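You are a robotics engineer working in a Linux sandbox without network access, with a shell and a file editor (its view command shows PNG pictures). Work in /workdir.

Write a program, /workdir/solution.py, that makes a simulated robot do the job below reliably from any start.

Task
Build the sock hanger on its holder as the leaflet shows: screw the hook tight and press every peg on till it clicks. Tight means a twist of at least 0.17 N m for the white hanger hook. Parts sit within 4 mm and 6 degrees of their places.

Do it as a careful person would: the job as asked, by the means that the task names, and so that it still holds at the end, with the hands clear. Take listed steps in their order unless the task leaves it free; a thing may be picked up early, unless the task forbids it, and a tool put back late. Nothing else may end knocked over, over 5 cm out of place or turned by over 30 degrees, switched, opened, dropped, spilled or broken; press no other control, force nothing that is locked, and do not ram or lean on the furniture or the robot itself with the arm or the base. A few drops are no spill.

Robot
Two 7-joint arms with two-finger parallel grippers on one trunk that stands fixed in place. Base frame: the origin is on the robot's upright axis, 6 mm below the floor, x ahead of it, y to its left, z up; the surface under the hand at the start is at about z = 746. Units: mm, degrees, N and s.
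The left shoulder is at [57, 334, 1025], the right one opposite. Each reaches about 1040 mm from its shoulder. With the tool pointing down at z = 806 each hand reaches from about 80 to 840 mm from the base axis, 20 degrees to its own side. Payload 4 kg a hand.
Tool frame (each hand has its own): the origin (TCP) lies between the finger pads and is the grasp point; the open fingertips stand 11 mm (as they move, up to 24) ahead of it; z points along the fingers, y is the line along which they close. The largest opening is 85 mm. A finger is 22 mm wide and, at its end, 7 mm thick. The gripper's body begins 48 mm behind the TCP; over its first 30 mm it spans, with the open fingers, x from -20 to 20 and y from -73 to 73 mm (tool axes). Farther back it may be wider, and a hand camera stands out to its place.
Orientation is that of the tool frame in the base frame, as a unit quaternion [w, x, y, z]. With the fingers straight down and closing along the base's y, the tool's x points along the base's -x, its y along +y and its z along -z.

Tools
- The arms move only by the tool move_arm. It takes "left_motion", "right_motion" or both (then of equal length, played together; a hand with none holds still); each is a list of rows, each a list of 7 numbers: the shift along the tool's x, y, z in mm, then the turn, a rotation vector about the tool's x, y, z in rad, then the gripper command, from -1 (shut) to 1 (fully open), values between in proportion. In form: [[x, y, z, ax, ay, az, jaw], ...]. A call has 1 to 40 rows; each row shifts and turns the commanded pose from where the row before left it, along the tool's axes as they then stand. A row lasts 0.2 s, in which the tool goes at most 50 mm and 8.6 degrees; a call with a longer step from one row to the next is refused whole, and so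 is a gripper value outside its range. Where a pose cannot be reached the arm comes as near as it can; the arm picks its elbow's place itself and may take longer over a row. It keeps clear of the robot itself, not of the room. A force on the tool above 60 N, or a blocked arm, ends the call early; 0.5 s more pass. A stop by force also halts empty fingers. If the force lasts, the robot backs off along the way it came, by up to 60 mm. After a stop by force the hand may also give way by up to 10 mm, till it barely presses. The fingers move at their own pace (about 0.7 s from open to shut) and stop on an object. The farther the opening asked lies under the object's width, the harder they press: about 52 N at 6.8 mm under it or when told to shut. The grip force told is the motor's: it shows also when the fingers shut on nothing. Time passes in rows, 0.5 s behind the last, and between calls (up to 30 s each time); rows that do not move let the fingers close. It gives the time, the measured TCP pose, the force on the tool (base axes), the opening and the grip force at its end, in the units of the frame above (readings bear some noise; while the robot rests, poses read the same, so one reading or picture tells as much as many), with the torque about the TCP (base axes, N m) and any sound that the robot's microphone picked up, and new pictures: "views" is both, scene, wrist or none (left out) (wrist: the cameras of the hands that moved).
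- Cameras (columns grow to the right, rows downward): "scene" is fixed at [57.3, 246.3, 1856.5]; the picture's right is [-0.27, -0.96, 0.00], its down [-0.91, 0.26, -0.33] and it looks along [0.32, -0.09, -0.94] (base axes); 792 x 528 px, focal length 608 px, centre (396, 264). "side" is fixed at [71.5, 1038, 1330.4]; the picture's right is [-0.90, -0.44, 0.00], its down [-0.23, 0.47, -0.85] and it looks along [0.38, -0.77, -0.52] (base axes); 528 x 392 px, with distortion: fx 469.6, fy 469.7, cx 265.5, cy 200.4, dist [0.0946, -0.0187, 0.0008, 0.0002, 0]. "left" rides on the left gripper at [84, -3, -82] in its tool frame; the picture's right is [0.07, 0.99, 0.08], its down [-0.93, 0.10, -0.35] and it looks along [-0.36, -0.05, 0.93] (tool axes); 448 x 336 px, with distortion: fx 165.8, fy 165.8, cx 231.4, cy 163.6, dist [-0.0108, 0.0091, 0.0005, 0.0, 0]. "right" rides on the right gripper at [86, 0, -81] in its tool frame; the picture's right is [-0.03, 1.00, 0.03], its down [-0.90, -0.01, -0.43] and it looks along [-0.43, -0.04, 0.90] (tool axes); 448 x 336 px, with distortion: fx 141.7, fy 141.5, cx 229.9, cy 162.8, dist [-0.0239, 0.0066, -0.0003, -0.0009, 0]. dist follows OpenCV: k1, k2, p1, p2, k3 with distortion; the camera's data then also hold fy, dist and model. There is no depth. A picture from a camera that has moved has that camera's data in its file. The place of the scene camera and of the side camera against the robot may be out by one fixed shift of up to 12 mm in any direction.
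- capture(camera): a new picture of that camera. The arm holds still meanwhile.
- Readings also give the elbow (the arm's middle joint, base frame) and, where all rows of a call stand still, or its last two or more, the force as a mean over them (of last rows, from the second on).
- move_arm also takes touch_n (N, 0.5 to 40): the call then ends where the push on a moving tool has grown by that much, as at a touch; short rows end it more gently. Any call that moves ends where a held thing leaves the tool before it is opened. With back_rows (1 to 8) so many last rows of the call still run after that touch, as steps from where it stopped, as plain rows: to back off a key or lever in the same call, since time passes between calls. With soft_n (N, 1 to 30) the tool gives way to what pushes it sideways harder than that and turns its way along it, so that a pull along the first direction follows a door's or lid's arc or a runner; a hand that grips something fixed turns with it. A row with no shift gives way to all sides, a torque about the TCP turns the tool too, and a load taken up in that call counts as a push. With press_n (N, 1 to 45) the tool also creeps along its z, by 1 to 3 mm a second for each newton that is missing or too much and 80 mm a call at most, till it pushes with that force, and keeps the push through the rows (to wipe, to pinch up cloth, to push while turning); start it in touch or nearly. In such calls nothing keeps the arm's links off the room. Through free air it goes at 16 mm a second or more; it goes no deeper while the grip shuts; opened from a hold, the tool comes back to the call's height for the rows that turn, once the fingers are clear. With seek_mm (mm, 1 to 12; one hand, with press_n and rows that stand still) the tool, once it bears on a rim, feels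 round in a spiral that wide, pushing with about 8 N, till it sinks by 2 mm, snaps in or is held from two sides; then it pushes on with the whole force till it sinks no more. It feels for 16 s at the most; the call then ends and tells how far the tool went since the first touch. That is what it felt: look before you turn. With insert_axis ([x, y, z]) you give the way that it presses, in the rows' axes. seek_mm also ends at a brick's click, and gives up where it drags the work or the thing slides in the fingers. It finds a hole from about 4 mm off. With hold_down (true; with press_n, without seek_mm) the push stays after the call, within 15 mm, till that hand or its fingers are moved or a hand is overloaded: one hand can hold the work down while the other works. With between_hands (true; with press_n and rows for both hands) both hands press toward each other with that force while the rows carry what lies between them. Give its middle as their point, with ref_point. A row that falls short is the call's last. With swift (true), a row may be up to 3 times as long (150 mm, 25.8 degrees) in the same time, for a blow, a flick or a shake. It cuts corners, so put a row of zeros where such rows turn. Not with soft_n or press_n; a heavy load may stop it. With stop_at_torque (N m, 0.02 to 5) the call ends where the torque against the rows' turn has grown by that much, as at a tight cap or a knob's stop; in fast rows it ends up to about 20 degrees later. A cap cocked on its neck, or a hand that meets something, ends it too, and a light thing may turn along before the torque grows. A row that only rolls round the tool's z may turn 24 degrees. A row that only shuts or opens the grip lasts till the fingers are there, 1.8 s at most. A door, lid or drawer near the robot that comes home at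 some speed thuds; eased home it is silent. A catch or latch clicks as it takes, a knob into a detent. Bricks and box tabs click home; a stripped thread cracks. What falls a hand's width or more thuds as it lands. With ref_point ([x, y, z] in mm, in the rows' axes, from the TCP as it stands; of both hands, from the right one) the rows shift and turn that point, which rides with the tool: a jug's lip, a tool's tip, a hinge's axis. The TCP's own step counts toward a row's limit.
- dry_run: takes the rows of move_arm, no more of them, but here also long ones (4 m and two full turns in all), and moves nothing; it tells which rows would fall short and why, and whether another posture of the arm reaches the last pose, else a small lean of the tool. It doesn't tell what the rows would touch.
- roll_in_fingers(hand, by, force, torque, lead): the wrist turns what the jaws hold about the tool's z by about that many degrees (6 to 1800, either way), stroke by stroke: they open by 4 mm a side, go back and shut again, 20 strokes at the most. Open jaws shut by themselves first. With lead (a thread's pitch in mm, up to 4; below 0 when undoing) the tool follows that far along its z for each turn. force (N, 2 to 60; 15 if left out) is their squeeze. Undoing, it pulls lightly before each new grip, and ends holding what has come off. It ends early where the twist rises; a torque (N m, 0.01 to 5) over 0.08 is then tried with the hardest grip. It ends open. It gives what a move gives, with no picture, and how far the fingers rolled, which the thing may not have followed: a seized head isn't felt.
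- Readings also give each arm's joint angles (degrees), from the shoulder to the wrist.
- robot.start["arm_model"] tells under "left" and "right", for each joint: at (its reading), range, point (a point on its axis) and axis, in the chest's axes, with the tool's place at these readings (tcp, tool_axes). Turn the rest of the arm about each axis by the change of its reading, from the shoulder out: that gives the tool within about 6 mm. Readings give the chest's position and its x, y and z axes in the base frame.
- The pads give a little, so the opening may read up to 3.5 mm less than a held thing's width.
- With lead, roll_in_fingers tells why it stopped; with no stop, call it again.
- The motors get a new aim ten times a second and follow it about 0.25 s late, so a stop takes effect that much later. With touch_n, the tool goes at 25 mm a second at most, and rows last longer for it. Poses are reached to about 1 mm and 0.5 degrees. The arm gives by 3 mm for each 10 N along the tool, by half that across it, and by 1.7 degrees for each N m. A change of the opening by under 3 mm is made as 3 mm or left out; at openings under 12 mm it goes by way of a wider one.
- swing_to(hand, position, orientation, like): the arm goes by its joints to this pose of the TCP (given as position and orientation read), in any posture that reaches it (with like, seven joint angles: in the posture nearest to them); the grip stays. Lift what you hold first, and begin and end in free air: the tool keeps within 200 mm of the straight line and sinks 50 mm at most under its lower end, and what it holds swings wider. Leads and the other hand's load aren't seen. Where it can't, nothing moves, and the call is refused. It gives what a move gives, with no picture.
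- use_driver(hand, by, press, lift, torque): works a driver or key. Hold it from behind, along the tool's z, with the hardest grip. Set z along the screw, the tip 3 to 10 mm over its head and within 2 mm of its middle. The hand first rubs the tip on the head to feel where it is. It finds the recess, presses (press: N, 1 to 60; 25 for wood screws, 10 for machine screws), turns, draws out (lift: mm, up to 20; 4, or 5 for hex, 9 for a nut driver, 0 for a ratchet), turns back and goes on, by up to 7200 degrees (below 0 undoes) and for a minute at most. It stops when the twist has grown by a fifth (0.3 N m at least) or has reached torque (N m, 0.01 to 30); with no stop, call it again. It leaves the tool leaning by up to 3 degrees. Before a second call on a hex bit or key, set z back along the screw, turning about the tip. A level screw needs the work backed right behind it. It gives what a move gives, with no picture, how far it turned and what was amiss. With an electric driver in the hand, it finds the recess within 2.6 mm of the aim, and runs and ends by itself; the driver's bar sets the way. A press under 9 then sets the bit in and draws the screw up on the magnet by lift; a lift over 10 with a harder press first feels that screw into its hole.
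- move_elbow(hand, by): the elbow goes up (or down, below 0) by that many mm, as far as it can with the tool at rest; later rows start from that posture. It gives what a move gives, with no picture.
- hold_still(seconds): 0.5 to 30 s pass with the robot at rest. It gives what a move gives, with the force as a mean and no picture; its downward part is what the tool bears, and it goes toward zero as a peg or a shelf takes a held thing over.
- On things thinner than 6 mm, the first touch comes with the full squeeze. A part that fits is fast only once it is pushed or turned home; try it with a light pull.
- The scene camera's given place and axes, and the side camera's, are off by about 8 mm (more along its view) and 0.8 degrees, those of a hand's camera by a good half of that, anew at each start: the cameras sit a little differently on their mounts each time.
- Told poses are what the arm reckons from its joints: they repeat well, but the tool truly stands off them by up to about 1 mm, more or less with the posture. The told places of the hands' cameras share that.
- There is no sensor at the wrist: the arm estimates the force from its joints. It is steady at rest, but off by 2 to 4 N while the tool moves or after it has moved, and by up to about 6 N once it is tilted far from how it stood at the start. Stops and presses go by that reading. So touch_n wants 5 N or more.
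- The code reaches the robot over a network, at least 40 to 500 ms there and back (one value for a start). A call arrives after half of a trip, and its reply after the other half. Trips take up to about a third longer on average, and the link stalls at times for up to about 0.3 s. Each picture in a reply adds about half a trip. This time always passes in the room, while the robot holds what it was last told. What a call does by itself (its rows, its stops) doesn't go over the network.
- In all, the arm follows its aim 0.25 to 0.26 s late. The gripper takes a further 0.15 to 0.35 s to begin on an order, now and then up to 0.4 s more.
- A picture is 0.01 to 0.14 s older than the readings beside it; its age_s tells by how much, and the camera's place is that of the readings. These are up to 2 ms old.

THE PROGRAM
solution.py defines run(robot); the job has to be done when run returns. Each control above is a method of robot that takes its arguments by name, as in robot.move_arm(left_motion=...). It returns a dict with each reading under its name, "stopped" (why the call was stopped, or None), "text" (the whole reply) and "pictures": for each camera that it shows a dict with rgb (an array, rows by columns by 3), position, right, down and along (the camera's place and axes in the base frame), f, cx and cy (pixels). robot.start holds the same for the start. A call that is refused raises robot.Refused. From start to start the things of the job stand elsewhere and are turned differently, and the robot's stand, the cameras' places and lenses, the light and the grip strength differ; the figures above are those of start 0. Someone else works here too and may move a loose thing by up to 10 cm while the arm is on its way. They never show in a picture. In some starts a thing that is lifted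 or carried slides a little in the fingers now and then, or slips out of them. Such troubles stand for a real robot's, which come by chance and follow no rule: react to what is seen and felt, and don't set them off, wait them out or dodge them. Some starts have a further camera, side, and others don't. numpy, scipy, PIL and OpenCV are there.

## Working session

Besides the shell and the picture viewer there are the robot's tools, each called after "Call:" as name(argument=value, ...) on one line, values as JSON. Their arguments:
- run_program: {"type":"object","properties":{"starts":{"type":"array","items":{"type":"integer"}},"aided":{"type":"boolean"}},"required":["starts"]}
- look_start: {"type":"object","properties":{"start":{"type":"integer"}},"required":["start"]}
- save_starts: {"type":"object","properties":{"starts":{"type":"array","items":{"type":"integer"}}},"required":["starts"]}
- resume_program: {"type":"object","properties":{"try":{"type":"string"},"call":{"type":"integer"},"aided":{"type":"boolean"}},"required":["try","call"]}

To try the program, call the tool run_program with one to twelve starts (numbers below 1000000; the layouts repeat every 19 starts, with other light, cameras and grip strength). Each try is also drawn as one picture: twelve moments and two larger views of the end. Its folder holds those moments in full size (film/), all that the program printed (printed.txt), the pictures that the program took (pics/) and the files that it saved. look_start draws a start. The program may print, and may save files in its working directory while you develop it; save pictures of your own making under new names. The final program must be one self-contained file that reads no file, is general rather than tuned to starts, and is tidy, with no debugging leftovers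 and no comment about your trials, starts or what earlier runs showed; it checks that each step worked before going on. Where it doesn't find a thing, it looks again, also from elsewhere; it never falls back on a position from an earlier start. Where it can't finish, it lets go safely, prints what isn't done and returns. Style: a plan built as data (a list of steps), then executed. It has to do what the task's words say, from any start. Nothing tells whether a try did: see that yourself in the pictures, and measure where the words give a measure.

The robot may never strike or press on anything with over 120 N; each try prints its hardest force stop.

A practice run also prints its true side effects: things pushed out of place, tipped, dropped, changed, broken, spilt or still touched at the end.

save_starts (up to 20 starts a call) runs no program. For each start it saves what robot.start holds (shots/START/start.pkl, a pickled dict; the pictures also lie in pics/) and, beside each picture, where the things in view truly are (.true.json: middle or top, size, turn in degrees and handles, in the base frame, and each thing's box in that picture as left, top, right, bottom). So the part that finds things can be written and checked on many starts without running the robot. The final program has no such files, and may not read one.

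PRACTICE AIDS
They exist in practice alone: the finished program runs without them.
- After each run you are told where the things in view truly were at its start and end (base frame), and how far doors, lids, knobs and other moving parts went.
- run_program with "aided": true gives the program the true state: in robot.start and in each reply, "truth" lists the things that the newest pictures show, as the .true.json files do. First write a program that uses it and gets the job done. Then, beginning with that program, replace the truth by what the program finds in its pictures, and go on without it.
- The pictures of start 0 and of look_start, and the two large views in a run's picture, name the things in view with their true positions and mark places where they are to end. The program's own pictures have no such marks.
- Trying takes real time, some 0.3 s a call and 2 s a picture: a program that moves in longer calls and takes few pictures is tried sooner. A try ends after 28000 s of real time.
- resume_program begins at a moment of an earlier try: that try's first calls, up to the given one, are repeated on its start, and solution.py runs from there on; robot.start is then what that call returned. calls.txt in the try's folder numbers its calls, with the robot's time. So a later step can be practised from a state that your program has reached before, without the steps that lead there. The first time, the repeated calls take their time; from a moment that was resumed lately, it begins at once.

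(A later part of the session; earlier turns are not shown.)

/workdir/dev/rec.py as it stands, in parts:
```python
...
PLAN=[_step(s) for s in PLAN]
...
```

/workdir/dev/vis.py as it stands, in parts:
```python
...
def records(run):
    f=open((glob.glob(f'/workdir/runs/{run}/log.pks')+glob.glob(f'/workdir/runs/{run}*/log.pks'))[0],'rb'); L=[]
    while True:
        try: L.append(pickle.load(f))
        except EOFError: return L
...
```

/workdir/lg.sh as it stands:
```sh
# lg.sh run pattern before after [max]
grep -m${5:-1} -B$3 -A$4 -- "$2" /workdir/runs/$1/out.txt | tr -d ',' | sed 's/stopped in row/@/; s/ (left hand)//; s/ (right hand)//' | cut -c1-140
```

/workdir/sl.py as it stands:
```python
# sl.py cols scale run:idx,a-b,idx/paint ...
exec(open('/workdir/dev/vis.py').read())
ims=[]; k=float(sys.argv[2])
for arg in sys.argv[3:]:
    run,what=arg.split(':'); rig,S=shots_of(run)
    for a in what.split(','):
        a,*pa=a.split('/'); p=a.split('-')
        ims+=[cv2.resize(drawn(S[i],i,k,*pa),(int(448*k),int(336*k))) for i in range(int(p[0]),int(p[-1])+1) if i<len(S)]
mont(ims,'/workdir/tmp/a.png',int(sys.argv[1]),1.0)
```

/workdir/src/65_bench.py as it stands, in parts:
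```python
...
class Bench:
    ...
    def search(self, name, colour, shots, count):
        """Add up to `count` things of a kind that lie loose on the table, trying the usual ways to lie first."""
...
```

```bash
cd /workdir; for s in 20 22 28 30; do echo "== $s"; grep -B1 "snap" runs/017_start$s/out.txt | grep -v snap | grep -o "F\[[^]]*\]" | awk -F, '{printf "%s ", $3}'; echo; done; sh lg.sh 017_start20 "outer peg 2" 0 40 | tail -26
```

```text
== 20
 35.5]  9.9]  26.7]  26.1]  30.6]  27.5]  9.0] 
== 22
 6.8]  7.3]  1.9] 
== 28
 22.9]  23.0]  30.9]  32.7]  10.4]  24.8]  18.3] 
== 30
 2.2] 
  1220 move l [484 -57 909] err [1.2 -0.7 -0.0] 0.4 F[-2.1 1.4 -1.8] Tz 0.04 gap 12.3 
  1221 move l [486 -61 899] err [0.7 -0.3 -0.3] 0.4 F[-2.6 1.5 -1.9] Tz -0.04 gap 12.3 
  pic 78 sight_load
 > sight_load true[-44.8 2.5 -14.6] 2 t0 [0.5 -0.0 0.0 0.0 0.0 0.0] q0.73
 > sight_seat [-0.2 7.8 0.0 0.0 0.0 3.2] [-0.0 -0.0 3.2] q0.87
  1225 move l [489 -68 881] err [0.5 -0.4 3.9] 0.4 F[-2.5 1.1 -0.3] Tz -0.13 gap 12.3 touch_n=6 @ 12: the force on 
  1226 move l [489 -68 884] err [-0.4 0.3 1.1] 0.2 F[-2.2 0.9 2.0] Tz -0.04 gap 12.3 
  1227 move l [489 -68 883] err [-0.1 0.0 2.0] 0.2 F[-2.4 1.5 3.2] Tz -0.05 gap 12.3 
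  1228 move l [489 -68 884] err [0.2 -0.3 1.3] 0.1 F[-2.7 1.4 4.7] Tz -0.04 gap 12.3 
  1228 move l [489 -68 883] err [0.2 -0.2 2.0] 0.3 F[-2.8 0.5 6.0] Tz -0.03 gap 12.3 
  1229 move l [489 -68 883] err [-0.2 -0.3 1.2] 0.1 F[-2.4 1.4 7.1] Tz -0.06 gap 12.3 
  1230 move l [489 -68 882] err [0.1 -0.3 2.0] 0.1 F[-3.4 1.2 8.2] Tz -0.06 gap 12.3 
  1231 move l [489 -69 883] err [0.3 -0.4 1.2] 0.1 F[-4.2 2.0 11.2] Tz -0.08 gap 12.3 
  1232 move l [489 -69 882] err [0.5 -0.6 1.9] 0.3 F[-3.7 1.2 12.0] Tz -0.07 gap 12.3 
  1233 move l [490 -69 883] err [0.2 -0.3 1.2] 0.0 F[-4.1 1.7 13.9] Tz -0.08 gap 12.3 
  1234 move l [490 -69 882] err [0.1 -0.7 2.2] 0.2 F[-4.7 1.9 14.9] Tz -0.07 gap 12.3 
  1235 move l [490 -70 883] err [0.1 -0.4 1.0] 0.3 F[-3.8 1.5 15.9] Tz -0.04 gap 12.3 
  1236 move l [490 -70 882] err [0.2 -0.6 1.4] 0.2 F[-4.2 1.3 16.9] Tz -0.03 gap 12.3 
  1237 move l [490 -71 882] err [0.3 -0.4 1.1] 0.1 F[-5.2 1.2 18.5] Tz -0.05 gap 12.3 
  1238 move l [490 -71 881] err [0.4 -0.9 2.1] 0.4 F[-5.3 0.7 20.8] Tz -0.04 gap 12.3 
  1238 move l [491 -72 882] err [0.2 -0.5 1.1] 0.0 F[-5.6 1.1 22.3] Tz -0.05 gap 12.3 
  1240 move l [491 -72 890] err [-0.4 0.5 -6.5] 0.5 F[-3.0 -1.0 11.5] Tz -0.11 gap 12.3 
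  1242 move l [491 -72 888] err [-0.1 0.7 -3.6] 0.3 F[-1.5 -0.8 6.3] Tz -0.1 gap 12.3 
  1243 move l [490 -71 887] err [-0.5 1.0 -2.5] 0.4 F[-1.2 -0.9 3.7] Tz 0.11 gap 12.3 
  1244 move l [490 -70 887] err [-0.7 1.0 -1.8] 0.3 F[-1.5 0.2 1.9] Tz 0.08 gap 12.3 
 > lower False [0.2 1.4 0.6 0.2 0.0 0.2]
```

```bash
cd /workdir && cat > pg.py <<'EOF'
# pg.py run... : one line per peg fit
import sys,re,glob
for run in sys.argv[1:]:
  for d in sorted(glob.glob(f'/workdir/runs/{run}')):
    print('==',d.split('/')[-1]); t=open(d+'/out.txt').read()
    for l in t.split('\n'):
        if '> measure_arms' in l: print(l)
    for b in t.split('STEP ')[1:]:
        if 'peg' not in b.split('\n')[0]: continue
        o=[b.split('\n')[0].split(' cpu')[0][9:].replace(' peg','')]; pre=None
        for l in b.split('\n'):
            if '> choose' in l: o.append(l.split()[2][0]+l.split('tilt')[1])
            if '> sight_seat' in l: o.append('yaw'+l.split(']')[0].split(',')[-1])
            if 'seek_mm' in l: o.append('SEEK')
            if 'snap' in l: o.append(f'snap {pre}->'+re.search(r'F(\[.*?\])',l)[1].split(',')[-1]+(' touch' if 'touch_n' in l else ''))
            if '> lower' in l: o.append(l[9:10]+l[l.index('['):].replace(',',''))
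            if m:=re.search(r'F(\[.*?\])',l): pre=m[1].replace(',','')
        print(*o)
EOF
python pg.py 017_start20 017_start22 017_start28 017_start30
```

```text
== 017_start20
 > measure_arms  [0.0, 0.6, 0.0, -2.5] q0.91
inner 1 0 r 12 w 19 yaw 0.3 snap [-8.3 -5.4 35.5]-> 36.2] T[1.0 0.2 -0.3 0.1 -0.9 0.1]
inner 2 0 r 12 w 19 yaw -0.0 snap [-4.7 -1.3 9.9]-> 9.6] T[1.2 0.8 0.4 0.2 -0.3 -0.0]
inner 3 0 l 24 w 12 yaw -0.3 snap [-5.0 4.5 26.7]-> 26.4] T[0.3 2.9 -0.4 0.7 0.1 -0.1]
inner 4 0 l 0 w 19 yaw 0.4 F[2.3 -3.6 -8.3 -0.6 -0.0 0.3] yaw 0.5 snap [-6.1 5.1 26.1]-> 28.0] T[2.2 -4.1 -10.3 -0.5 -0.1 0.0]
inner 5 0 l 12 w 12 yaw 0.8 SEEK snap [-10.5 7.1 30.6]-> 31.0] T[-0.6 -0.2 -0.1 0.4 0.6 0.0]
inner 6 0 l 12 w 12 yaw 1.7 SEEK snap [-6.2 4.7 27.5]-> 28.4] T[1.5 2.6 -0.5 0.7 0.2 -0.2]
outer 1 0 l 24 w 12 yaw 0.6 snap [-3.1 2.2 9.0]-> 10.6] T[-0.6 -0.9 -1.1 0.0 0.3 0.1]
outer 2 0 l 24 w 12 yaw 3.2 F[0.2 1.4 0.6 0.2 0.0 0.2] yaw 2.9 F[0.6 1.7 0.6 0.4 -0.1 0.1] yaw 2.8 F[0.1 2.5 0.3 0.4 0.3 -0.0]
outer 2 1 l 24 w 19
outer 2 2
== 017_start22
 > measure_arms  [-0.2, 0.4, 0.0, -2.3] q0.94
inner 1 0 l 0 w 19 yaw -0.0 snap [0.1 -0.2 6.8]-> 8.2] T[0.6 0.2 -0.8 0.1 0.1 -0.1]
inner 2 0 l 0 w 19 yaw 0.1 snap [1.2 0.0 7.3]-> 8.4] T[0.2 -0.3 -0.7 -0.1 0.0 -0.1]
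inner 3 0 l 0 w 19 yaw 0.1 snap [0.2 0.1 0.3]-> -0.2] touch T[0.2 -0.7 0.2 0.1 -0.6 -0.3]
inner 4 0 l 0 w 19 yaw 0.1 SEEK snap [0.8 0.2 1.9]-> 2.2] T[-0.0 0.4 -0.6 0.2 -0.3 -0.3]
inner 5 0 l 0 w 19 yaw 0.1 snap [1.3 0.5 2.0]-> 3.7] touch T[-0.3 -0.1 -0.6 -0.2 -0.0 -0.0]
inner 6 0 l 0 w 19
inner 6 1
inner 6 2
== 017_start28
 > measure_arms  [-0.1, -0.3, 0.0, -2.0] q0.72
inner 1 0 l 12 w 20 yaw 0.5 SEEK snap [-3.2 2.5 22.9]-> 23.4] T[0.8 2.7 0.1 0.6 -0.5 -0.6]
inner 2 0 l 0 w 20 yaw 0.4 snap [-4.6 5.0 23.0]-> 24.5] T[0.3 0.5 -0.0 -0.1 0.0 -0.3]
inner 3 0 l 12 w 20 yaw -0.8 F[1.6 -2.7 -4.9 -0.6 0.0 0.1] yaw -0.1 snap [-2.4 3.3 30.9]-> 18.0] T[2.0 -3.6 -7.6 -0.7 -0.6 -0.5]
inner 4 0 r 0 w 20 yaw -0.5 snap [-3.0 -2.0 32.7]-> 33.7] T[-0.2 1.0 -0.5 0.3 -0.1 -0.0]
inner 5 0 r 0 w 20 yaw 0.3 snap [1.5 -3.2 10.4]-> 12.7] T[0.5 -0.4 -0.0 0.1 -0.3 -0.2]
inner 6 0 r 0 w 20 yaw 1.0 snap [-1.3 -5.9 24.8]-> 26.6] T[-0.0 2.1 -0.7 0.3 0.1 -0.3]
outer 1 0 r 0 w 20 yaw 1.0 snap [2.4 -2.0 18.3]-> 19.1] T[-0.3 -0.9 -1.0 0.0 -0.4 0.0]
outer 2 0 r 0 w 20 yaw 0.2 SEEK F[0.0 -0.5 0.1 -0.0 0.5 0.2] yaw 0.3 SEEK F[3.0 1.5 0.3 -0.2 1.5 -0.6] yaw 0.9 F[0.3 -0.7 0.1 -0.0 -0.3 0.0]
outer 2 1
outer 2 2
== 017_start30
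 > measure_arms  [-0.0, 0.3, 0.0, -2.2] q0.90
inner 1 0 l 0 w 20 yaw 0.3 snap [-2.3 -3.7 -0.6]-> -0.6] touch T[0.1 0.1 -0.1 -0.1 -0.0 0.1]
inner 2 0 l 0 w 20 yaw 0.1 snap [-1.5 -2.5 -0.6]-> 1.7] touch T[0.4 0.0 -0.4 0.1 0.2 -0.1]
inner 3 0 l 0 w 20 yaw 0.1 snap [-4.0 -1.6 0.6]-> 0.4] touch T[0.5 0.4 0.2 0.2 0.0 -0.3]
inner 4 0 r 0 w 20 yaw -0.0 snap [-0.8 3.1 -1.1]-> 0.8] touch T[-0.1 -0.1 -0.3 -0.2 0.1 -0.1]
inner 5 0 r 0 w 20 yaw 0.1 snap [-1.5 -0.3 1.4]-> 5.2] touch T[0.1 0.0 -0.5 0.4 -0.1 -0.4]
inner 6 0 r 0 w 20 yaw -0.0 snap [-0.7 0.5 1.0]-> 3.2] touch T[0.0 -0.2 0.1 0.0 0.2 0.4]
outer 1 0 r 0 w 20 yaw -0.2 snap [0.2 -0.9 1.9]-> 5.9] touch T[0.2 -0.5 -0.3 -0.2 -0.1 0.2]
outer 2 0 r 0 w 20 yaw 0.3 snap [-1.7 0.8 2.5]-> 4.6] touch T[-0.0 -0.4 -0.5 0.0 0.0 0.1]
outer 3 0 r 0 w 20 yaw 0.2 snap [-1.6 -0.2 0.6]-> 5.2] touch T[0.2 0.3 -0.3 0.1 -0.0 -0.2]
outer 4 0 r 0 w 20 yaw -0.2 SEEK snap [-1.6 0.8 2.2]-> 1.6] T[0.1 0.9 -0.2 0.4 -0.3 0.2]
outer 5 0 l 0 w 20 yaw -0.1 snap [-1.9 -2.3 0.3]-> 3.8] touch T[-0.4 0.3 -0.5 -0.0 -0.3 0.3]
outer 6 0 l 0 w 20 yaw 0.4 snap [-2.0 -1.8 -0.5]-> 1.9] touch T[0.3 -0.1 -0.7 0.1 -0.2 0.3]
```

```bash
cd /workdir && sh lg.sh 017_start20 "inner peg 4" 0 75 | sed -n '/sight_seat/,$p' | sed 's/ move l//; s/ gap.*\(touch_n=6\|snap\)/ \1/; s/gap.*//' | cut -c1-100; sh lg.sh 017_start28 "inner peg 2" 0 45 | sed -n '/confirm true/,$p' | grep -v swing| sed 's/ move l//; s/ gap.*\(touch_n=6\|snap\)/ \1/; s/gap.*//' | cut -c1-100
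```

```text
 > sight_seat [-1.4 1.4 0.0 0.0 0.0 0.4] [-1.4 -0.8 0.4] q0.96
  990 [619  85 875] err [0.3 -0.1 3.8] 0.2 F[-0.6 2.1 -1.1] Tz -0.01 touch_n=6 @ 10: the force on 
  990 [619  85 878] err [0.1 0.0 1.3] 0.0 F[-1.1 2.2 -0.2] Tz -0.01 
  991 [619  85 877] err [0.1 0.0 2.1] 0.0 F[-1.5 2.4 3.0] Tz -0.01 
  992 [619  85 878] err [0.1 -0.1 1.2] 0.0 F[-1.6 2.7 4.6] Tz -0.01 
  993 [619  85 877] err [0.1 -0.1 2.1] 0.1 F[-1.4 3.5 5.6] Tz -0.02 
  994 [619  85 878] err [0.2 -0.1 1.3] 0.2 F[-2.4 3.1 7.2] Tz -0.02 
  995 [619  85 877] err [0.0 -0.2 2.1] 0.2 F[-1.4 2.7 9.5] Tz 0.01 
  996 [619  84 878] err [0.1 0.0 1.3] 0.0 F[-1.5 3.5 11.0] Tz 0.0 
  997 [619  84 877] err [0.2 -0.1 2.2] 0.0 F[-1.8 3.3 12.2] Tz 0.0 
  998 [620  84 878] err [0.3 0.1 1.1] 0.1 F[-2.0 3.7 13.6] Tz 0.0 
  999 [620  84 877] err [0.4 -0.0 2.1] 0.1 F[-3.3 4.0 16.6] Tz 0.0 
  1000 [620  84 878] err [0.3 0.0 1.3] 0.0 F[-3.6 4.1 18.0] Tz 0.0 
  1000 [620  84 877] err [0.6 -0.2 2.1] 0.0 F[-4.0 4.4 19.3] Tz 0.0 
  1001 [621  84 877] err [0.2 0.0 1.3] 0.2 F[-3.0 3.8 20.1] Tz 0.0 
  1002 [621  84 876] err [0.4 0.0 2.1] 0.2 F[-4.1 4.4 23.0] Tz 0.0 
  1003 [621  84 877] err [0.1 0.1 1.2] 0.2 F[-3.8 5.0 24.3] Tz -0.01 
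  1004 [621  84 876] err [0.4 -0.0 2.1] 0.1 F[-4.3 5.4 25.6] Tz -0.01 
  1005 [622  84 877] err [0.5 0.0 1.2] 0.1 F[-4.7 5.5 26.9] Tz -0.01 
  1006 [622  84 876] err [0.8 2.8 -8.8] 0.4 F[1.8 6.6 14.4] Tz 0.14 
  1007 [623  87 873] err [-0.2 0.1 -5.4] 0.0 F[3.8 5.4 8.4] Tz 0.15 
  1008 [622  87 871] err [0.1 0.2 -2.4] 0.2 F[4.0 4.6 5.1] Tz 0.11 
  1010 [622  87 871] err [-0.4 0.0 -1.0] 0.0 F[4.3 4.3 3.1] Tz 0.09 
  1010 [622  87 872] err [-0.1 -0.2 -1.9] 0.2 F[4.2 3.9 1.9] Tz 0.1 
 > lower False [2.3 -3.6 -8.3 -0.6 -0.0 0.3]
  1012 [622  87 893] err [-3.4 -3.1 -2.4] 0.5 F[-1.8 2.2 -2.6] Tz -0.02 
  1014 [622  87 893] err [-0.1 0.2 1.0] 0.2 F[-1.3 1.1 -1.8] Tz 0.05 
  1015 [619  85 892] err [0.1 0.3 -0.6] 0.4 F[-1.5 1.8 -2.1] Tz -0.09 
  pic 62 sight_load
 > sight_load true[1.2 -0.8 0.7] 1 t1 [-0.0 -0.2 0.0 -0.0 -0.2 0.0] q0.54
 > sight_seat [-1.8 1.6 0.0 0.0 0.0 0.5] [-1.5 -1.2 0.5] q0.98
  1018 [619  84 875] err [0.3 0.4 3.7] 0.3 F[-2.2 2.0 -1.5] Tz 0.0 touch_n=6 @ 9: the force on t
  1019 [619  85 878] err [0.0 0.0 1.2] 0.0 F[-2.0 1.6 -0.4] Tz -0.02 
  1020 [619  85 877] err [0.1 0.0 2.0] 0.0 F[-3.1 2.0 2.8] Tz -0.02 
  1021 [619  85 878] err [0.1 -0.1 1.3] 0.0 F[-3.5 2.4 4.1] Tz -0.03 
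  1022 [619  85 877] err [0.1 -0.2 2.1] 0.2 F[-2.7 3.1 5.5] Tz -0.03 
  1023 [619  85 878] err [0.0 -0.1 1.3] 0.3 F[-3.5 2.0 7.1] Tz 0.04 
  1024 [619  85 877] err [0.1 -0.2 2.1] 0.3 F[-3.2 2.6 8.7] Tz -0.08 
  1024 [619  84 878] err [0.1 -0.1 1.3] 0.2 F[-3.4 2.9 10.3] Tz -0.08 
  1025 [619  84 877] err [0.3 -0.3 2.1] 0.1 F[-3.9 3.2 11.7] Tz -0.08 
  1026 [620  84 877] err [0.2 -0.1 1.2] 0.1 F[-4.3 3.2 13.3] Tz -0.08 
  1027 [620  84 876] err [0.3 -0.1 2.1] 0.1 F[-5.0 3.7 16.0] Tz -0.09 
  1028 [620  84 877] err [0.3 0.1 1.3] 0.0 F[-5.7 4.1 17.4] Tz -0.08 
  1029 [620  84 876] err [0.5 0.1 2.1] 0.0 F[-5.9 4.3 18.8] Tz -0.08 
  1030 [621  84 877] err [0.2 0.1 1.3] 0.2 F[-5.0 3.4 20.0] Tz -0.08 
  1031 [621  84 876] err [0.4 -0.1 2.2] 0.3 F[-5.2 4.2 22.3] Tz -0.08 
  1032 [621  84 877] err [0.2 0.0 1.3] 0.0 F[-5.4 4.6 23.4] Tz -0.09 
  1033 [621  84 876] err [0.4 0.0 2.1] 0.1 F[-5.8 5.0 24.9] Tz -0.09 
  1034 [622  84 877] err [0.1 -0.1 1.1] 0.0 F[-6.1 5.1 26.1] Tz -0.09 
  1034 [622  84 876] err [0.3 0.4 1.4] 0.3 F[-6.1 5.8 28.0] Tz -0.02 snap
  1036 [622  84 887] err [1.1 2.4 -18.4] 0.4 F[4.4 4.9 1.0] Tz -0.28 
 > lower True [2.2 -4.1 -10.3 -0.5 -0.1 0.0]
  1038 [623  86 868] err [0.0 -0.2 -0.2] 0.3 F[-0.5 2.6 -1.8] Tz 0.16 
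  1040 [623  86 913] err [-3.7 -1.6 -2.3] 0.4 F[-1.8 3.0 -2.4] Tz -0.22 
  1041 [623  86 913] err [-0.1 -0.2 -0.5] 0.5 F[-1.3 2.1 -2.4] Tz -0.02 
  pic 63 fit
 > check [-0.6 -2.3 -0.2 0.6 0.3 0.6] true[1.0 -1.3 -1.4] 0 t1 [3.4 0.8 -0.3 -0.3 0.6 0.1] q0.66
 > confirm true[-0.3 -1.0 -0.2] 0 t0 [-0.3 0.4 -0.0 0.3 -0.2 -0.1] q0.95
  813 [ 304 -282  838] err [-0.1 -0.1 0.1] 0.5 F[1.1 0.5 0.9] Tz -0.12 
  815 [ 304 -282  838] err [0.5 0.0 0.5] 0.6 F[-0.1 0.5 -0.5] Tz -0.11 
  816 [ 304 -282  863] err [0.1 0.5 -0.3] 0.3 F[1.1 0.6 -2.2] Tz -0.06 
  818 [ 304 -282  938] err [0.4 -0.0 0.3] 0.4 F[-0.5 1.7 -1.5] Tz -0.12 
  818 [ 304 -282  973] err [0.2 0.4 0.2] 0.3 F[1.1 1.9 -0.6] Tz -0.02 
  pic 52 sight_load
 > sight_load true[-1.0 0.6 -0.5] -0 t1 [0.0 -0.1 0.0 -0.1 0.4 -0.0] q0.81
  830 [328   9 893] err [-0.1 -0.3 -0.3] 0.4 F[0.4 1.7 0.0] Tz -0.02 
  831 [326   6 883] err [0.0 -0.5 -0.5] 0.2 F[-0.1 1.8 0.1] Tz -0.04 
  pic 53 sight_load
 > sight_load true[-0.5 0.6 -0.9] -0 t1 [-0.0 0.0 0.0 -0.0 -0.1 -0.0] q0.68
 > sight_seat [-0.0 0.3 0.0 0.0 0.0 0.4] [0.4 0.2 0.4] q0.99
  834 [326   5 866] err [-0.1 -0.3 4.3] 0.2 F[-0.5 1.3 0.2] Tz -0.08 touch_n=6 @ 9: the force on t
  835 [326   5 869] err [0.0 -0.1 1.3] 0.0 F[-0.4 1.4 1.8] Tz -0.09 
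  836 [326   5 868] err [0.0 -0.2 2.0] 0.0 F[-1.0 2.2 5.9] Tz -0.09 
  837 [326   5 868] err [-0.1 -0.1 1.3] 0.1 F[-1.4 2.9 8.3] Tz -0.09 
  838 [326   5 868] err [0.0 0.0 2.1] 0.3 F[-2.3 2.3 10.2] Tz -0.1 
  839 [326   5 868] err [0.0 -0.1 1.3] 0.1 F[-2.2 3.8 12.6] Tz -0.1 
  840 [326   5 867] err [-0.1 -0.1 2.1] 0.1 F[-2.7 4.8 16.7] Tz -0.1 
  840 [326   5 868] err [0.0 -0.1 1.2] 0.2 F[-3.7 4.1 18.6] Tz -0.09 
  841 [326   5 867] err [-0.1 0.1 1.9] 0.1 F[-4.1 4.6 20.8] Tz -0.1 
  842 [326   5 868] err [0.0 -0.1 1.2] 0.0 F[-4.6 5.0 23.0] Tz -0.09 
  843 [326   5 867] err [-0.4 -0.1 1.4] 0.3 F[-4.6 5.3 24.5] Tz -0.1 snap
  845 [325   5 876] err [-0.4 -0.0 -7.0] 0.2 F[-1.9 1.7 9.0] Tz -0.1 
  846 [325   5 872] err [0.3 0.4 -2.9] 0.1 F[-0.5 0.4 3.3] Tz -0.09 
 > lower True [0.3 0.5 -0.0 -0.1 0.0 -0.3]
  847 [325   5 869] err [0.7 -0.6 -1.1] 0.0 F[0.5 1.5 1.0] Tz -0.09 
  849 [326   5 913] err [0.7 0.2 -0.7] 0.1 F[-0.5 0.9 0.3] Tz -0.05 
  pic 54 fit
 > check [-0.4 0.7 -0.0 -0.0 -0.4 0.4] true[-0.2 0.7 -0.3] -0 t0 [-0.2 -0.3 0.0 0.2 0.4 -0.0] q0.76
STEP press on inner peg 3 0 cpu 71
 > choose left (1 0) at [286.1 -356.0 783.9] to [492.4 -3.5 858.8] tilt 12 w 20
  851 [326   5 913] err [0.5 0.0 -0.4] 0.0 F[-0.7 1.0 0.3] Tz -0.05 
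  852 [326   5 948] err [0.1 0.0 0.2] 0.0 F[-1.4 0.3 -1.8] Tz -0.16 
  pic 55 confirm
 > confirm true[0.6 -0.4 0.1] 0 t0 [0.2 0.1 -0.0 0.1 -0.1 -0.3] q0.95
  865 [ 285 -352  837] err [0.3 0.1 -0.6] 0.2 F[-0.7 0.6 0.1] Tz 0.02 
  866 [ 286 -352  837] err [0.0 0.0 0.2] 0.0 F[-0.5 0.6 0.2] Tz 0.01 
```

```bash
cd /workdir; grep -n -E " 8(29|3[0-5])\.[0-9]" runs/017_start28/calls.txt | cut -c1-150 | head; head -3 runs/017_start28/calls.txt | cut -c1-200; python - <<'EOF'
import re
for s in (20,22,28,30):
    t=open(f'/workdir/runs/017_start{s}/out.txt').read()
    print(s,[ (re.findall(r'sight_load true\S+ \S+ \S+ (\S+ t\d+)',b) or ['-'])[-1] for b in t.split('STEP ')[1:] if 'peg' in b.split('\n')[0]])
EOF
```

```text
341:341 829.8 s move_arm
342:342 831.3 s move_arm
343:343 831.4 s capture
344:344 834.3 s move_arm
345:345 835.2 s move_arm
1 10.5 s swing_to
2 15.0 s swing_to
3 15.2 s capture
20 ['-0 t1', '2 t1', '1 t1', '1 t1', '1 t1', '1 t1', '2 t1', '-2 t0', '-', '-']
22 ['-0 t1', '0 t1', '0 t1', '-1 t1', '1 t1', '-', '-', '-']
28 ['0 t1', '-0 t1', '0 t1', '1 t1', '-0 t1', '1 t1', '1 t0', '-2 t0', '-', '-']
30 ['-0 t1', '1 t1', '0 t2', '1 t1', '1 t2', '1 t1', '-0 t1', '-1 t1', '1 t1', '1 t1', '-0 t1', '-0 t1']
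```

```bash
cd /workdir && cat > dev/p1.py <<'EOF'
import numpy as np
from scipy.spatial.transform import Rotation as Ro
def run(robot):
    h=HAND; L=dict(robot.start)
    def R(): q=L[h+'_orientation']; return Ro.from_quat([*q[1:],q[0]])
    P0=np.array(L[h+'_position']); R0=R(); F0=np.array(L[h+'_ft_force']); T0=np.array(L[h+'_ft_torque'])
    def mv(rows,jaw=-1,**k):
        M=R().as_matrix()
        r=robot.move_arm(**{h+'_motion':[[*(M.T@x[:3]),*np.radians(M.T@(list(x[3:]) or [0,0,0])),jaw] for x in rows]},**k); L.update(r)
        s='snap' in r['text']
        print(*np.round(L[h+'_position']-P0,1),'|',*np.round((R()*R0.inv()).as_rotvec(degrees=True),1),'| F',*np.round(L[h+'_ft_force']-F0,1),'| T',*np.round(L[h+'_ft_torque']-T0,2),'SNAP'*s,'stop'*bool(r['stopped'])); return s
    F=lambda:L[h+'_ft_force']-F0
    if MODE=='null':
        for i in range(14):
            if mv([[*(F()[:2]/4),-2]]) or F()[2]>34: break
    if MODE=='wig':
        while F()[2]<11:
            if mv([[*(F()[:2]/4),-2]]): return
        for a in ([1,0],[1,0],[-3,0],[-1,0],[2,1],[0,1],[0,-3],[0,-1],[0,2]):
            if mv([[0,0,0,*a,0]]): break
    if MODE=='top':
        mv([[0,0,0]],-0.15); mv([[0,0,20]],-0.15); mv([[0,0,0]]); y=R().as_matrix()[:,1]*SGN*3.6
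        mv([[*y[:2],0]]); mv([[0,0,-2]]*8,touch_n=5)
        for i in range(14):
            if mv([[*(F()[:2]/4),-2]]) or F()[2]>34: break
EOF
(cat dev/p1.py; echo "HAND='left';MODE='null'") > solution.py
```

```text
(no output)
```

Call:
resume_program(try="017_start28", call=344)

```text
start 28: the program ran to its end; ended at 840 s after 6 calls; force stops 0; side effects: hanger pink2 is still touched; picture: runs/018_start28/film.png
truly, at the start (base frame, mm): teal hanger arm middle [387.0, 174.0, 746.0], turned -9.0 degrees; teal hanger arm middle [408.0, 397.0, 746.0], turned 152.0 degrees; teal hanger arm middle [249.0, 352.0, 746.0], turned 103.0 degrees; teal hanger arm middle [286.0, 98.0, 746.0], turned 175.0 degrees; teal hanger arm middle [559.0, -44.0, 746.0], turned -93.0 degrees; teal hanger arm middle [551.0, 134.0, 746.0], turned -115.0 degrees; white hanger hook middle [362.0, 270.0, 768.0], turned -14.0 degrees; pink sock peg middle [562.0, -231.0, 784.0], turned -128.0 degrees; pink sock peg middle [360.0, -373.0, 784.0], turned -58.0 degrees; pink sock peg middle [302.0, -283.0, 784.0], turned -58.0 degrees; pink sock peg middle [331.0, -328.0, 784.0], turned -58.0 degrees; pink sock peg middle [286.0, -357.0, 784.0], turned -58.0 degrees; pink sock peg middle [314.0, -402.0, 784.0], turned -58.0 degrees; yellow sock peg middle [257.0, -311.0, 784.0], turned -58.0 degrees; yellow sock peg middle [530.0, -273.0, 784.0], turned -128.0 degrees; yellow sock peg middle [497.0, -316.0, 784.0], turned -128.0 degrees
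truly, at the end (base frame, mm): teal hanger arm middle [479.0, -95.0, 841.0], turned -33.0 degrees; teal hanger arm middle [483.0, -9.0, 841.0], turned 27.0 degrees; teal hanger arm middle [409.0, 38.0, 841.0], turned 88.0 degrees; teal hanger arm middle [333.0, -5.0, 841.0], turned 149.0 degrees; teal hanger arm middle [404.0, -135.0, 841.0], turned -92.0 degrees; teal hanger arm middle [332.0, -91.0, 841.0], turned -150.0 degrees; white hanger hook middle [407.0, -49.0, 908.0], turned -68.0 degrees; pink sock peg middle [562.0, -231.0, 784.0], turned -128.0 degrees; pink sock peg middle [359.0, -373.0, 784.0], turned -58.0 degrees; pink sock peg middle [327.0, 6.0, 814.0], turned 148.0 degrees; pink sock peg middle [319.0, -91.0, 814.0], turned -153.0 degrees; pink sock peg middle [286.0, -357.0, 784.0], turned -58.0 degrees; pink sock peg middle [314.0, -402.0, 784.0], turned -58.0 degrees; yellow sock peg middle [257.0, -312.0, 784.0], turned -58.0 degrees; yellow sock peg middle [530.0, -273.0, 784.0], turned -128.0 degrees; yellow sock peg middle [497.0, -316.0, 784.0], turned -128.0 degrees
0.0 -0.1 -0.1 | 0.0 0.1 -0.0 | F -0.3 0.4 3.3 | T 0.0 0.04 -0.01  
0.0 -0.2 -0.2 | -0.1 0.0 -0.1 | F -1.1 1.6 7.6 | T 0.0 0.06 -0.02  
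0.0 -0.2 -0.3 | -0.2 0.1 -0.1 | F -2.2 1.5 11.8 | T -0.01 0.12 -0.01  
0.0 -0.1 -0.4 | -0.3 -0.2 -0.1 | F -1.7 1.5 15.5 | T -0.04 0.1 -0.02  
-0.3 -0.2 -0.6 | -0.3 -0.3 -0.1 | F -1.0 1.1 19.0 | T -0.03 0.07 -0.03  
-0.7 0.1 -1.4 | -0.3 -0.2 -0.1 | F -1.8 2.1 20.0 | T -0.09 0.08 0.03 SNAP
```

```bash
cd /workdir && (cat dev/p1.py; echo "HAND='left';MODE='wig'") > solution.py; grep -A1 "inner peg 2" runs/017_start28/out.txt
```

```text
STEP press on inner peg 2 0 cpu 69
 > choose left (0, 0) at [302.6, -282.5, 784.2] to [324.5, 2.5, 858.8] tilt 0 w 20
```

Call:
resume_program(try="017_start28", call=344)

```text
start 28: the program ran to its end; ended at 845 s after 12 calls; force stops 0; side effects: hanger pink2 is still touched; picture: runs/019_start28/film.png
truly, at the start (base frame, mm): teal hanger arm middle [387.0, 174.0, 746.0], turned -9.0 degrees; teal hanger arm middle [408.0, 397.0, 746.0], turned 152.0 degrees; teal hanger arm middle [249.0, 352.0, 746.0], turned 103.0 degrees; teal hanger arm middle [286.0, 98.0, 746.0], turned 175.0 degrees; teal hanger arm middle [559.0, -44.0, 746.0], turned -93.0 degrees; teal hanger arm middle [551.0, 134.0, 746.0], turned -115.0 degrees; white hanger hook middle [362.0, 270.0, 768.0], turned -14.0 degrees; pink sock peg middle [562.0, -231.0, 784.0], turned -128.0 degrees; pink sock peg middle [360.0, -373.0, 784.0], turned -58.0 degrees; pink sock peg middle [302.0, -283.0, 784.0], turned -58.0 degrees; pink sock peg middle [331.0, -328.0, 784.0], turned -58.0 degrees; pink sock peg middle [286.0, -357.0, 784.0], turned -58.0 degrees; pink sock peg middle [314.0, -402.0, 784.0], turned -58.0 degrees; yellow sock peg middle [257.0, -311.0, 784.0], turned -58.0 degrees; yellow sock peg middle [530.0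, -273.0, 784.0], turned -128.0 degrees; yellow sock peg middle [497.0, -316.0, 784.0], turned -128.0 degrees
truly, at the end (base frame, mm): teal hanger arm middle [479.0, -95.0, 841.0], turned -33.0 degrees; teal hanger arm middle [483.0, -9.0, 841.0], turned 27.0 degrees; teal hanger arm middle [409.0, 38.0, 841.0], turned 88.0 degrees; teal hanger arm middle [333.0, -5.0, 841.0], turned 149.0 degrees; teal hanger arm middle [404.0, -135.0, 841.0], turned -92.0 degrees; teal hanger arm middle [332.0, -91.0, 841.0], turned -150.0 degrees; white hanger hook middle [407.0, -49.0, 908.0], turned -67.0 degrees; pink sock peg middle [562.0, -231.0, 784.0], turned -128.0 degrees; pink sock peg middle [359.0, -373.0, 784.0], turned -58.0 degrees; pink sock peg middle [327.0, 6.0, 815.0], turned 148.0 degrees; pink sock peg middle [319.0, -91.0, 814.0], turned -153.0 degrees; pink sock peg middle [286.0, -357.0, 784.0], turned -58.0 degrees; pink sock peg middle [314.0, -402.0, 784.0], turned -58.0 degrees; yellow sock peg middle [257.0, -312.0, 784.0], turned -58.0 degrees; yellow sock peg middle [530.0, -273.0, 784.0], turned -128.0 degrees; yellow sock peg middle [497.0, -316.0, 784.0], turned -128.0 degrees
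0.0 -0.1 -0.1 | 0.0 0.1 -0.0 | F -0.3 0.4 3.3 | T 0.0 0.04 -0.01  
0.0 -0.2 -0.2 | -0.1 0.0 -0.1 | F -1.1 1.6 7.6 | T 0.0 0.06 -0.02  
0.0 -0.2 -0.3 | -0.2 0.1 -0.1 | F -2.2 1.5 11.8 | T -0.01 0.12 -0.01  
-0.3 -1.0 -0.3 | 0.9 -0.1 0.1 | F -2.1 0.7 12.6 | T -0.12 -0.22 0.09  
-0.3 -1.4 -0.2 | 1.9 -0.2 -0.1 | F -1.7 1.8 10.4 | T -0.35 0.04 0.01  
-0.4 -0.1 -0.3 | -1.0 -0.2 0.1 | F -1.9 1.4 11.5 | T 0.04 0.05 0.03  
-0.2 0.2 -0.4 | -1.8 0.3 -0.1 | F -1.9 1.8 12.6 | T -0.07 0.07 -0.04  
0.0 -0.8 -0.6 | -0.1 0.9 0.1 | F -0.8 1.1 13.0 | T -0.28 -0.06 -0.07  
0.3 -0.7 -0.6 | -0.3 1.8 -0.0 | F -0.6 1.7 11.4 | T -0.36 -0.06 -0.05  
-0.8 -0.6 -0.4 | -0.3 -1.0 -0.1 | F -1.3 1.6 12.5 | T -0.27 0.09 -0.05  
-1.3 -0.7 -0.5 | -0.2 -2.0 0.1 | F -2.3 2.3 11.9 | T -0.24 0.07 0.0  
-0.4 -0.7 -0.4 | 0.0 -0.0 -0.1 | F -2.2 2.0 13.7 | T -0.2 -0.01 0.01
```

```bash
cd /workdir && (cat dev/p1.py; echo "HAND='left';MODE='top';SGN=-1") > solution.py; sh lg.sh 017_start28 "inner peg 5" 0 45 | sed -n '/sight_seat/,/lower/p' | sed 's/ move .//; s/ gap.*\(touch_n=6\|snap\)/ \1/; s/gap.*//' | cut -c1-100;  sh lg.sh 017_start20 "outer peg 1" 0 45 | sed -n '/sight_seat/,/lower/p' | sed 's/ move .//; s/ gap.*\(touch_n=6\|snap\)/ \1/; s/gap.*//' | cut -c1-100
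```

```text
 > sight_seat [0.2 0.3 0.0 0.0 0.0 0.3] [0.3 0.1 0.3] q0.99
  1004 [413  47 865] err [1.1 0.8 4.1] 0.3 F[1.9 -3.5 0.9] Tz 0.04 touch_n=6 @ 10: the force on
  1005 [414  48 868] err [-0.5 -0.5 1.2] 0.1 F[2.5 -2.7 0.6] Tz 0.1 
  1006 [414  48 867] err [-0.2 -0.2 2.0] 0.0 F[2.3 -3.1 2.7] Tz 0.1 
  1007 [414  48 867] err [0.4 0.4 1.2] 0.1 F[1.9 -2.9 5.7] Tz 0.07 
  1008 [414  48 866] err [0.4 0.1 2.2] 0.2 F[2.0 -2.6 7.3] Tz 0.06 
  1008 [414  48 867] err [0.1 0.1 1.2] 0.0 F[1.7 -2.9 8.9] Tz 0.07 
  1009 [414  48 866] err [0.2 0.2 2.0] 0.1 F[1.5 -3.2 10.4] Tz 0.08 
  1010 [414  48 867] err [-0.3 0.2 0.4] 0.1 F[0.3 -3.9 12.7] Tz -0.01 snap
  1011 [414  48 872] err [-0.2 0.1 -4.2] 0.1 F[1.6 -2.3 6.0] Tz -0.03 
  1012 [414  48 870] err [-0.7 -0.6 -2.2] 0.1 F[1.7 -1.0 1.8] Tz -0.06 
 > lower True [0.5 -0.4 -0.0 0.1 -0.3 -0.2]
 > sight_seat [-0.1 2.3 0.0 0.0 0.0 0.6] [-0.6 -0.4 0.6] q0.80
  1184 [501  74 880] err [0.3 0.4 3.2] 0.2 F[-2.5 1.5 -1.2] Tz 0.08 touch_n=6 @ 10: the force on 
  1185 [501  74 882] err [0.1 0.0 1.2] 0.0 F[-2.8 1.4 -0.1] Tz 0.09 
  1186 [501  74 881] err [0.2 0.2 1.9] 0.1 F[-2.1 0.5 3.0] Tz 0.09 
  1187 [501  74 882] err [0.2 0.1 1.2] 0.2 F[-3.6 1.7 5.2] Tz 0.08 
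  1188 [501  74 881] err [0.0 0.1 1.8] 0.1 F[-2.1 1.4 6.1] Tz 0.05 
  1189 [502  74 882] err [0.3 -0.1 1.0] 0.2 F[-4.3 2.3 8.4] Tz -0.05 
  1190 [502  74 881] err [0.1 -0.2 1.9] 0.1 F[-3.1 2.2 9.0] Tz -0.06 
  1190 [502  74 881] err [0.0 0.0 0.6] 0.2 F[-3.8 1.7 10.6] Tz 0.19 snap
  1192 [502  74 886] err [0.2 -0.1 -3.7] 0.2 F[-2.4 0.5 3.6] Tz 0.21 
  1193 [502  74 884] err [-0.1 0.2 -1.9] 0.2 F[-2.2 0.7 0.1] Tz 0.11 
 > lower True [-0.6 -0.9 -1.1 0.0 0.3 0.1]
```

Call:
resume_program(try="017_start28", call=344)

```text
start 28: the program ran to its end; ended at 846 s after 11 calls; force stops 0; side effects: hanger pink2 is still touched; picture: runs/020_start28/film.png
truly, at the start (base frame, mm): teal hanger arm middle [387.0, 174.0, 746.0], turned -9.0 degrees; teal hanger arm middle [408.0, 397.0, 746.0], turned 152.0 degrees; teal hanger arm middle [249.0, 352.0, 746.0], turned 103.0 degrees; teal hanger arm middle [286.0, 98.0, 746.0], turned 175.0 degrees; teal hanger arm middle [559.0, -44.0, 746.0], turned -93.0 degrees; teal hanger arm middle [551.0, 134.0, 746.0], turned -115.0 degrees; white hanger hook middle [362.0, 270.0, 768.0], turned -14.0 degrees; pink sock peg middle [562.0, -231.0, 784.0], turned -128.0 degrees; pink sock peg middle [360.0, -373.0, 784.0], turned -58.0 degrees; pink sock peg middle [302.0, -283.0, 784.0], turned -58.0 degrees; pink sock peg middle [331.0, -328.0, 784.0], turned -58.0 degrees; pink sock peg middle [286.0, -357.0, 784.0], turned -58.0 degrees; pink sock peg middle [314.0, -402.0, 784.0], turned -58.0 degrees; yellow sock peg middle [257.0, -311.0, 784.0], turned -58.0 degrees; yellow sock peg middle [530.0, -273.0, 784.0], turned -128.0 degrees; yellow sock peg middle [497.0, -316.0, 784.0], turned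 -128.0 degrees
truly, at the end (base frame, mm): teal hanger arm middle [479.0, -95.0, 841.0], turned -33.0 degrees; teal hanger arm middle [483.0, -9.0, 841.0], turned 27.0 degrees; teal hanger arm middle [409.0, 38.0, 841.0], turned 88.0 degrees; teal hanger arm middle [334.0, -4.0, 841.0], turned 148.0 degrees; teal hanger arm middle [404.0, -135.0, 841.0], turned -92.0 degrees; teal hanger arm middle [332.0, -91.0, 841.0], turned -150.0 degrees; white hanger hook middle [407.0, -49.0, 908.0], turned -68.0 degrees; pink sock peg middle [562.0, -231.0, 784.0], turned -128.0 degrees; pink sock peg middle [359.0, -373.0, 784.0], turned -58.0 degrees; pink sock peg middle [327.0, 7.0, 813.0], turned 146.0 degrees; pink sock peg middle [319.0, -91.0, 814.0], turned -153.0 degrees; pink sock peg middle [286.0, -357.0, 784.0], turned -58.0 degrees; pink sock peg middle [314.0, -402.0, 784.0], turned -58.0 degrees; yellow sock peg middle [257.0, -312.0, 784.0], turned -58.0 degrees; yellow sock peg middle [530.0, -273.0, 784.0], turned -128.0 degrees; yellow sock peg middle [497.0, -316.0, 784.0], turned -128.0 degrees
0.0 0.0 0.0 | 0.0 0.0 0.0 | F 0.6 -0.4 -1.0 | T -0.01 0.0 0.0  
0.1 -0.3 20.6 | -0.1 0.0 -0.1 | F 0.5 0.2 0.5 | T -0.13 -0.07 -0.04  
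0.2 -0.1 20.2 | 0.0 -0.0 -0.1 | F 0.6 0.3 0.3 | T -0.14 -0.08 -0.02  
-1.4 -3.1 19.2 | 0.0 0.0 0.0 | F 0.2 0.5 -0.6 | T -0.13 -0.07 -0.03  
-1.4 -3.4 13.5 | 0.0 -0.0 -0.1 | F 1.2 0.7 -0.4 | T -0.24 0.1 -0.01  stop
-1.3 -3.6 13.4 | 0.0 -0.0 -0.1 | F 0.7 1.5 3.2 | T -0.3 0.06 -0.02  
-1.0 -3.5 13.3 | -0.1 0.0 -0.1 | F -0.5 1.7 7.5 | T -0.28 0.09 -0.03  
-1.0 -3.3 13.2 | -0.2 -0.2 -0.1 | F 0.0 1.8 11.4 | T -0.29 0.12 -0.04  
-1.0 -3.3 13.0 | -0.2 -0.3 -0.1 | F -0.5 2.5 15.2 | T -0.26 0.14 -0.04  
-1.0 -3.1 12.7 | -0.5 -0.3 -0.1 | F -0.2 1.3 18.9 | T -0.29 0.14 -0.02  
-1.4 -2.8 11.9 | -0.5 -0.3 -0.2 | F -1.3 1.9 19.9 | T -0.34 0.1 0.05 SNAP
```

```bash
cd /workdir
sh lg.sh 017_start23 "set the hook" 0 45 | sed 's/ move .//; s/ Tz [^ ]*//' | cut -c1-125; sh lg.sh 017_start25 "set the hook" 3 16 | sed 's/ move .//; s/ Tz [^ ]*//' | cut -c1-125
```

```text
STEP set the hook on the hub 0 cpu 61
 > choose left (16 0) at [453.4 597.0 769.6] to [433.8 165.7 863.2] tilt 72 w 9
  398 [485 200 904] err [-0.4 0.2 -0.0] 0.0 F[-0.3 2.4 -0.5] gap 24.3 
  399 [485 200 939] err [0.2 0.5 0.5] 0.1 F[-0.1 1.4 -1.0] gap 24.3 
  399-403 swing l [485 620 847] by 66 dq 1 err 0.4 gap 24.3 [-49 60 -35 58 24 91 163] 
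  pic 42 confirm
 > confirm true[0.7 -0.1 -0.1] -180 t94 [1.2 0.6 0.1 0.7 0.0 0.0] q0.89
  407 [485 621 803] err [-0.3 0.0 -0.6] 0.4 F[-2.0 0.4 2.9] gap 24.3 touch_n=9 
  409 [485 621 802] err [0.0 0.1 0.2] 0.0 F[-2.0 0.4 2.9] gap 8.4 
  410 [485 621 828] err [-0.3 -0.5 0.4] 0.2 F[-2.4 1.6 -0.7] gap 8.4 
  411 [485 621 853] err [-0.0 -0.1 -0.1] 0.2 F[-0.8 1.9 -0.2] gap 8.4 
  411-420 swing l [ 412  138 1110] by 118 dq 2 err 0.2 gap 8.4 [68 29 0 97 57 102 45] 
  422 [ 412  138 1005] err [-0.1 -0.3 -0.5] 0.1 F[-1.1 1.1 0.6] gap 8.4 
  424 [412 138 970] err [0.2 -0.5 0.1] 0.2 F[-1.6 0.9 1.2] gap 8.4 
  pic 43 sight_load
 > sight_load true[1.1 -1.5 -3.4] 180 t0 [-3.7 0.5 0.0 -0.0 3.2 -0.2] q0.60
 > sight_seat [0.4 0.4 0.0 0.0 0.0 2.1] [0.3 0.5 2.1] q0.81
  427 [413 136 947] err [0.3 -0.3 11.6] 0.3 F[-1.9 0.1 0.4] gap 8.4 touch_n=6 @ 10: the force on 
  444 [413 136 959] err [1.4 -3.1 -3.4] 3.2 F[-4.4 6.9 5.6] gap 8.4 press_n=10 seek_mm=4 
  446 [414 133 957] err [-0.4 -0.3 -1.5] 0.4 F[-3.3 6.1 2.9] gap 8.4 
 > lower False [-1.3 -5.5 5.6 -0.0 -0.7 -3.4]
  447 [414 133 965] err [0.4 -4.1 -1.4] 1.1 F[-1.5 0.1 -1.2] gap 8.4 
  448 [414 133 965] err [0.0 -0.3 0.1] 0.5 F[-0.8 -0.7 0.1] gap 8.4 
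  450 [413 136 965] err [0.3 0.0 0.7] 0.4 F[-2.2 -1.0 -0.1] gap 8.4 
  pic 44 sight_load
 > sight_load true[-0.2 -1.4 -2.5] -177 t2 [-0.0 2.1 0.0 -0.2 2.4 0.9] q0.53
 > sight_seat [0.2 0.3 0.0 0.0 0.0 0.4] [0.1 0.4 0.4] q0.65
  452 [413 135 947] err [-0.4 0.1 11.5] 0.2 F[-2.5 -0.1 1.2] gap 8.4 touch_n=6 @ 7: the force on t
  470 [413 136 958] err [-1.2 -5.6 -3.8] 1.6 F[1.5 4.2 8.2] gap 8.4 press_n=10 seek_mm=4 
  471 [412 130 957] err [-0.5 0.0 -2.7] 0.4 F[1.4 3.8 1.9] gap 8.4 
 > lower False [-5.4 -0.2 4.9 0.4 -0.2 1.2]
  472 [411 130 964] err [-0.9 -2.9 -0.3] 1.1 F[-1.3 -0.2 -0.8] gap 8.4 
  474 [411 130 964] err [-0.6 0.1 -0.4] 0.3 F[-0.4 -0.4 -0.4] gap 8.4 
  475 [413 135 965] err [-0.3 0.1 -0.0] 0.3 F[-1.2 -0.9 0.1] gap 8.4 
  pic 45 sight_load
 > sight_load true[-0.6 -0.7 -3.2] -177 t3 [-0.2 -0.7 0.0 -0.1 -0.0 0.1] q0.58
 > sight_seat [0.2 0.1 0.0 0.0 0.0 0.0] [0.2 0.2 0.0] q0.71
  478 [413 136 946] err [-0.2 -0.4 11.1] 0.3 F[-1.5 -0.2 0.5] gap 8.4 touch_n=6 @ 7: the force on t
  495 [412 136 958] err [-0.6 -1.9 -3.8] 1.5 F[-0.2 5.9 7.7] gap 8.4 press_n=10 seek_mm=4 
  496 [412 134 956] err [-0.5 -0.3 -2.3] 0.8 F[0.5 3.1 2.5] gap 8.4 
 > lower False [-1.1 0.3 5.3 -0.0 -1.2 1.4]
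  498 [411 133 964] err [-0.9 -3.1 -1.2] 1.2 F[-1.8 -0.4 -0.5] gap 8.4 
  499 [411 133 964] err [0.2 0.3 0.3] 0.3 F[-2.0 -0.6 0.3] gap 8.4 
  500 [413 136 964] err [-0.0 -0.1 0.1] 0.2 F[-1.3 -0.1 0.8] gap 8.4 
Could not set the hook on the hub yet: the hook does not go home
  502 [413 136 964] err [-0.0 -0.0 0.1] 0.1 F[-1.4 -0.1 1.0] gap 23.9 
  326 [434  78 911] err [0.2 -0.7 0.6] 0.0 F[0.4 0.5 -0.4] gap 24.4 
  pic 45 fit
 > check [0.0 0.0 0.0 0.0 0.0 0.0] true[0.1 0.2 -0.5] 1 t0 [-0.1 0.4 -0.1 0.2 0.2 -0.1] q1.00
STEP set the hook on the hub 0 cpu 65
 > choose right (21 1) at [413.8 416.6 776.5] to [434.3 7.1 866.8] tilt 12 w 8
  326-333 swing l [ 400  467 1144] by 72 dq 1 err 0.4 gap 24.4 [-22 7 0 81 0 92 22] 
  334 [ 399 -453 1145] err [0.3 0.2 -0.3] 0.1 F[-0.8 -0.2 -0.7] gap 23.9 
  334-339 swing r [ 636 -251 1027] by 86 dq 1 err 0.4 gap 23.9 [35 41 2 77 57 80 -66] 
Could not set the hook on the hub yet: it found no way there; nothing moved
  340 [ 636 -250 1028] err [0.0 0.0 -0.1] 0.1 F[-0.7 -2.0 0.2] gap 40.5 
  341 [ 636 -250 1072] err [0.1 -0.1 -0.3] 0.1 F[-1.0 -1.7 -1.6] gap 40.0 
STEP set the hook on the hub 1 cpu 67
 > choose right (20 1) at [413.8 416.6 776.5] to [434.3 7.1 866.8] tilt 24 w 8
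  345 [ 636 -251 1072] err [0.1 -0.1 -0.4] 0.1 F[-1.0 -1.7 -1.5] gap 23.9 
Could not set the hook on the hub yet: it found no way there; nothing moved
  346 [ 636 -251 1072] err [0.0 -0.0 -0.3] 0.0 F[-1.0 -1.7 -1.6] gap 40.0 
  348 [ 636 -251 1117] err [-0.7 -0.0 0.6] 0.1 F[0.2 -1.5 -0.9] gap 40.0 
STEP set the hook on the hub 2 cpu 69
 > choose right (19 1) at [413.8 416.6 776.5] to [434.3 7.1 866.8] tilt 36 w 8
  351 [ 636 -251 1117] err [-0.5 0.1 0.0] 0.0 F[0.3 -1.4 -1.0] gap 23.9 
```

```bash
cd /workdir && python sl.py 3 1.0 017_start23:42-45,43/plastic,46 && grep -h "sight_load" runs/017*/out.txt | python -c "
import sys,re
for i,l in enumerate(sys.stdin):
    v=eval(re.findall(r'\[.*?\]',l)[-1])
    if max(map(abs,v))>1.3: print(i,l.strip()[13:])
print(i)"
```

```text
Traceback (most recent call last):
  File "<string>", line 4, in <module>
    v=eval(re.findall(r'\[.*?\]',l)[-1])
           ~~~~~~~~~~~~~~~~~~~~~~~~^^^^
IndexError: list index out of range
```

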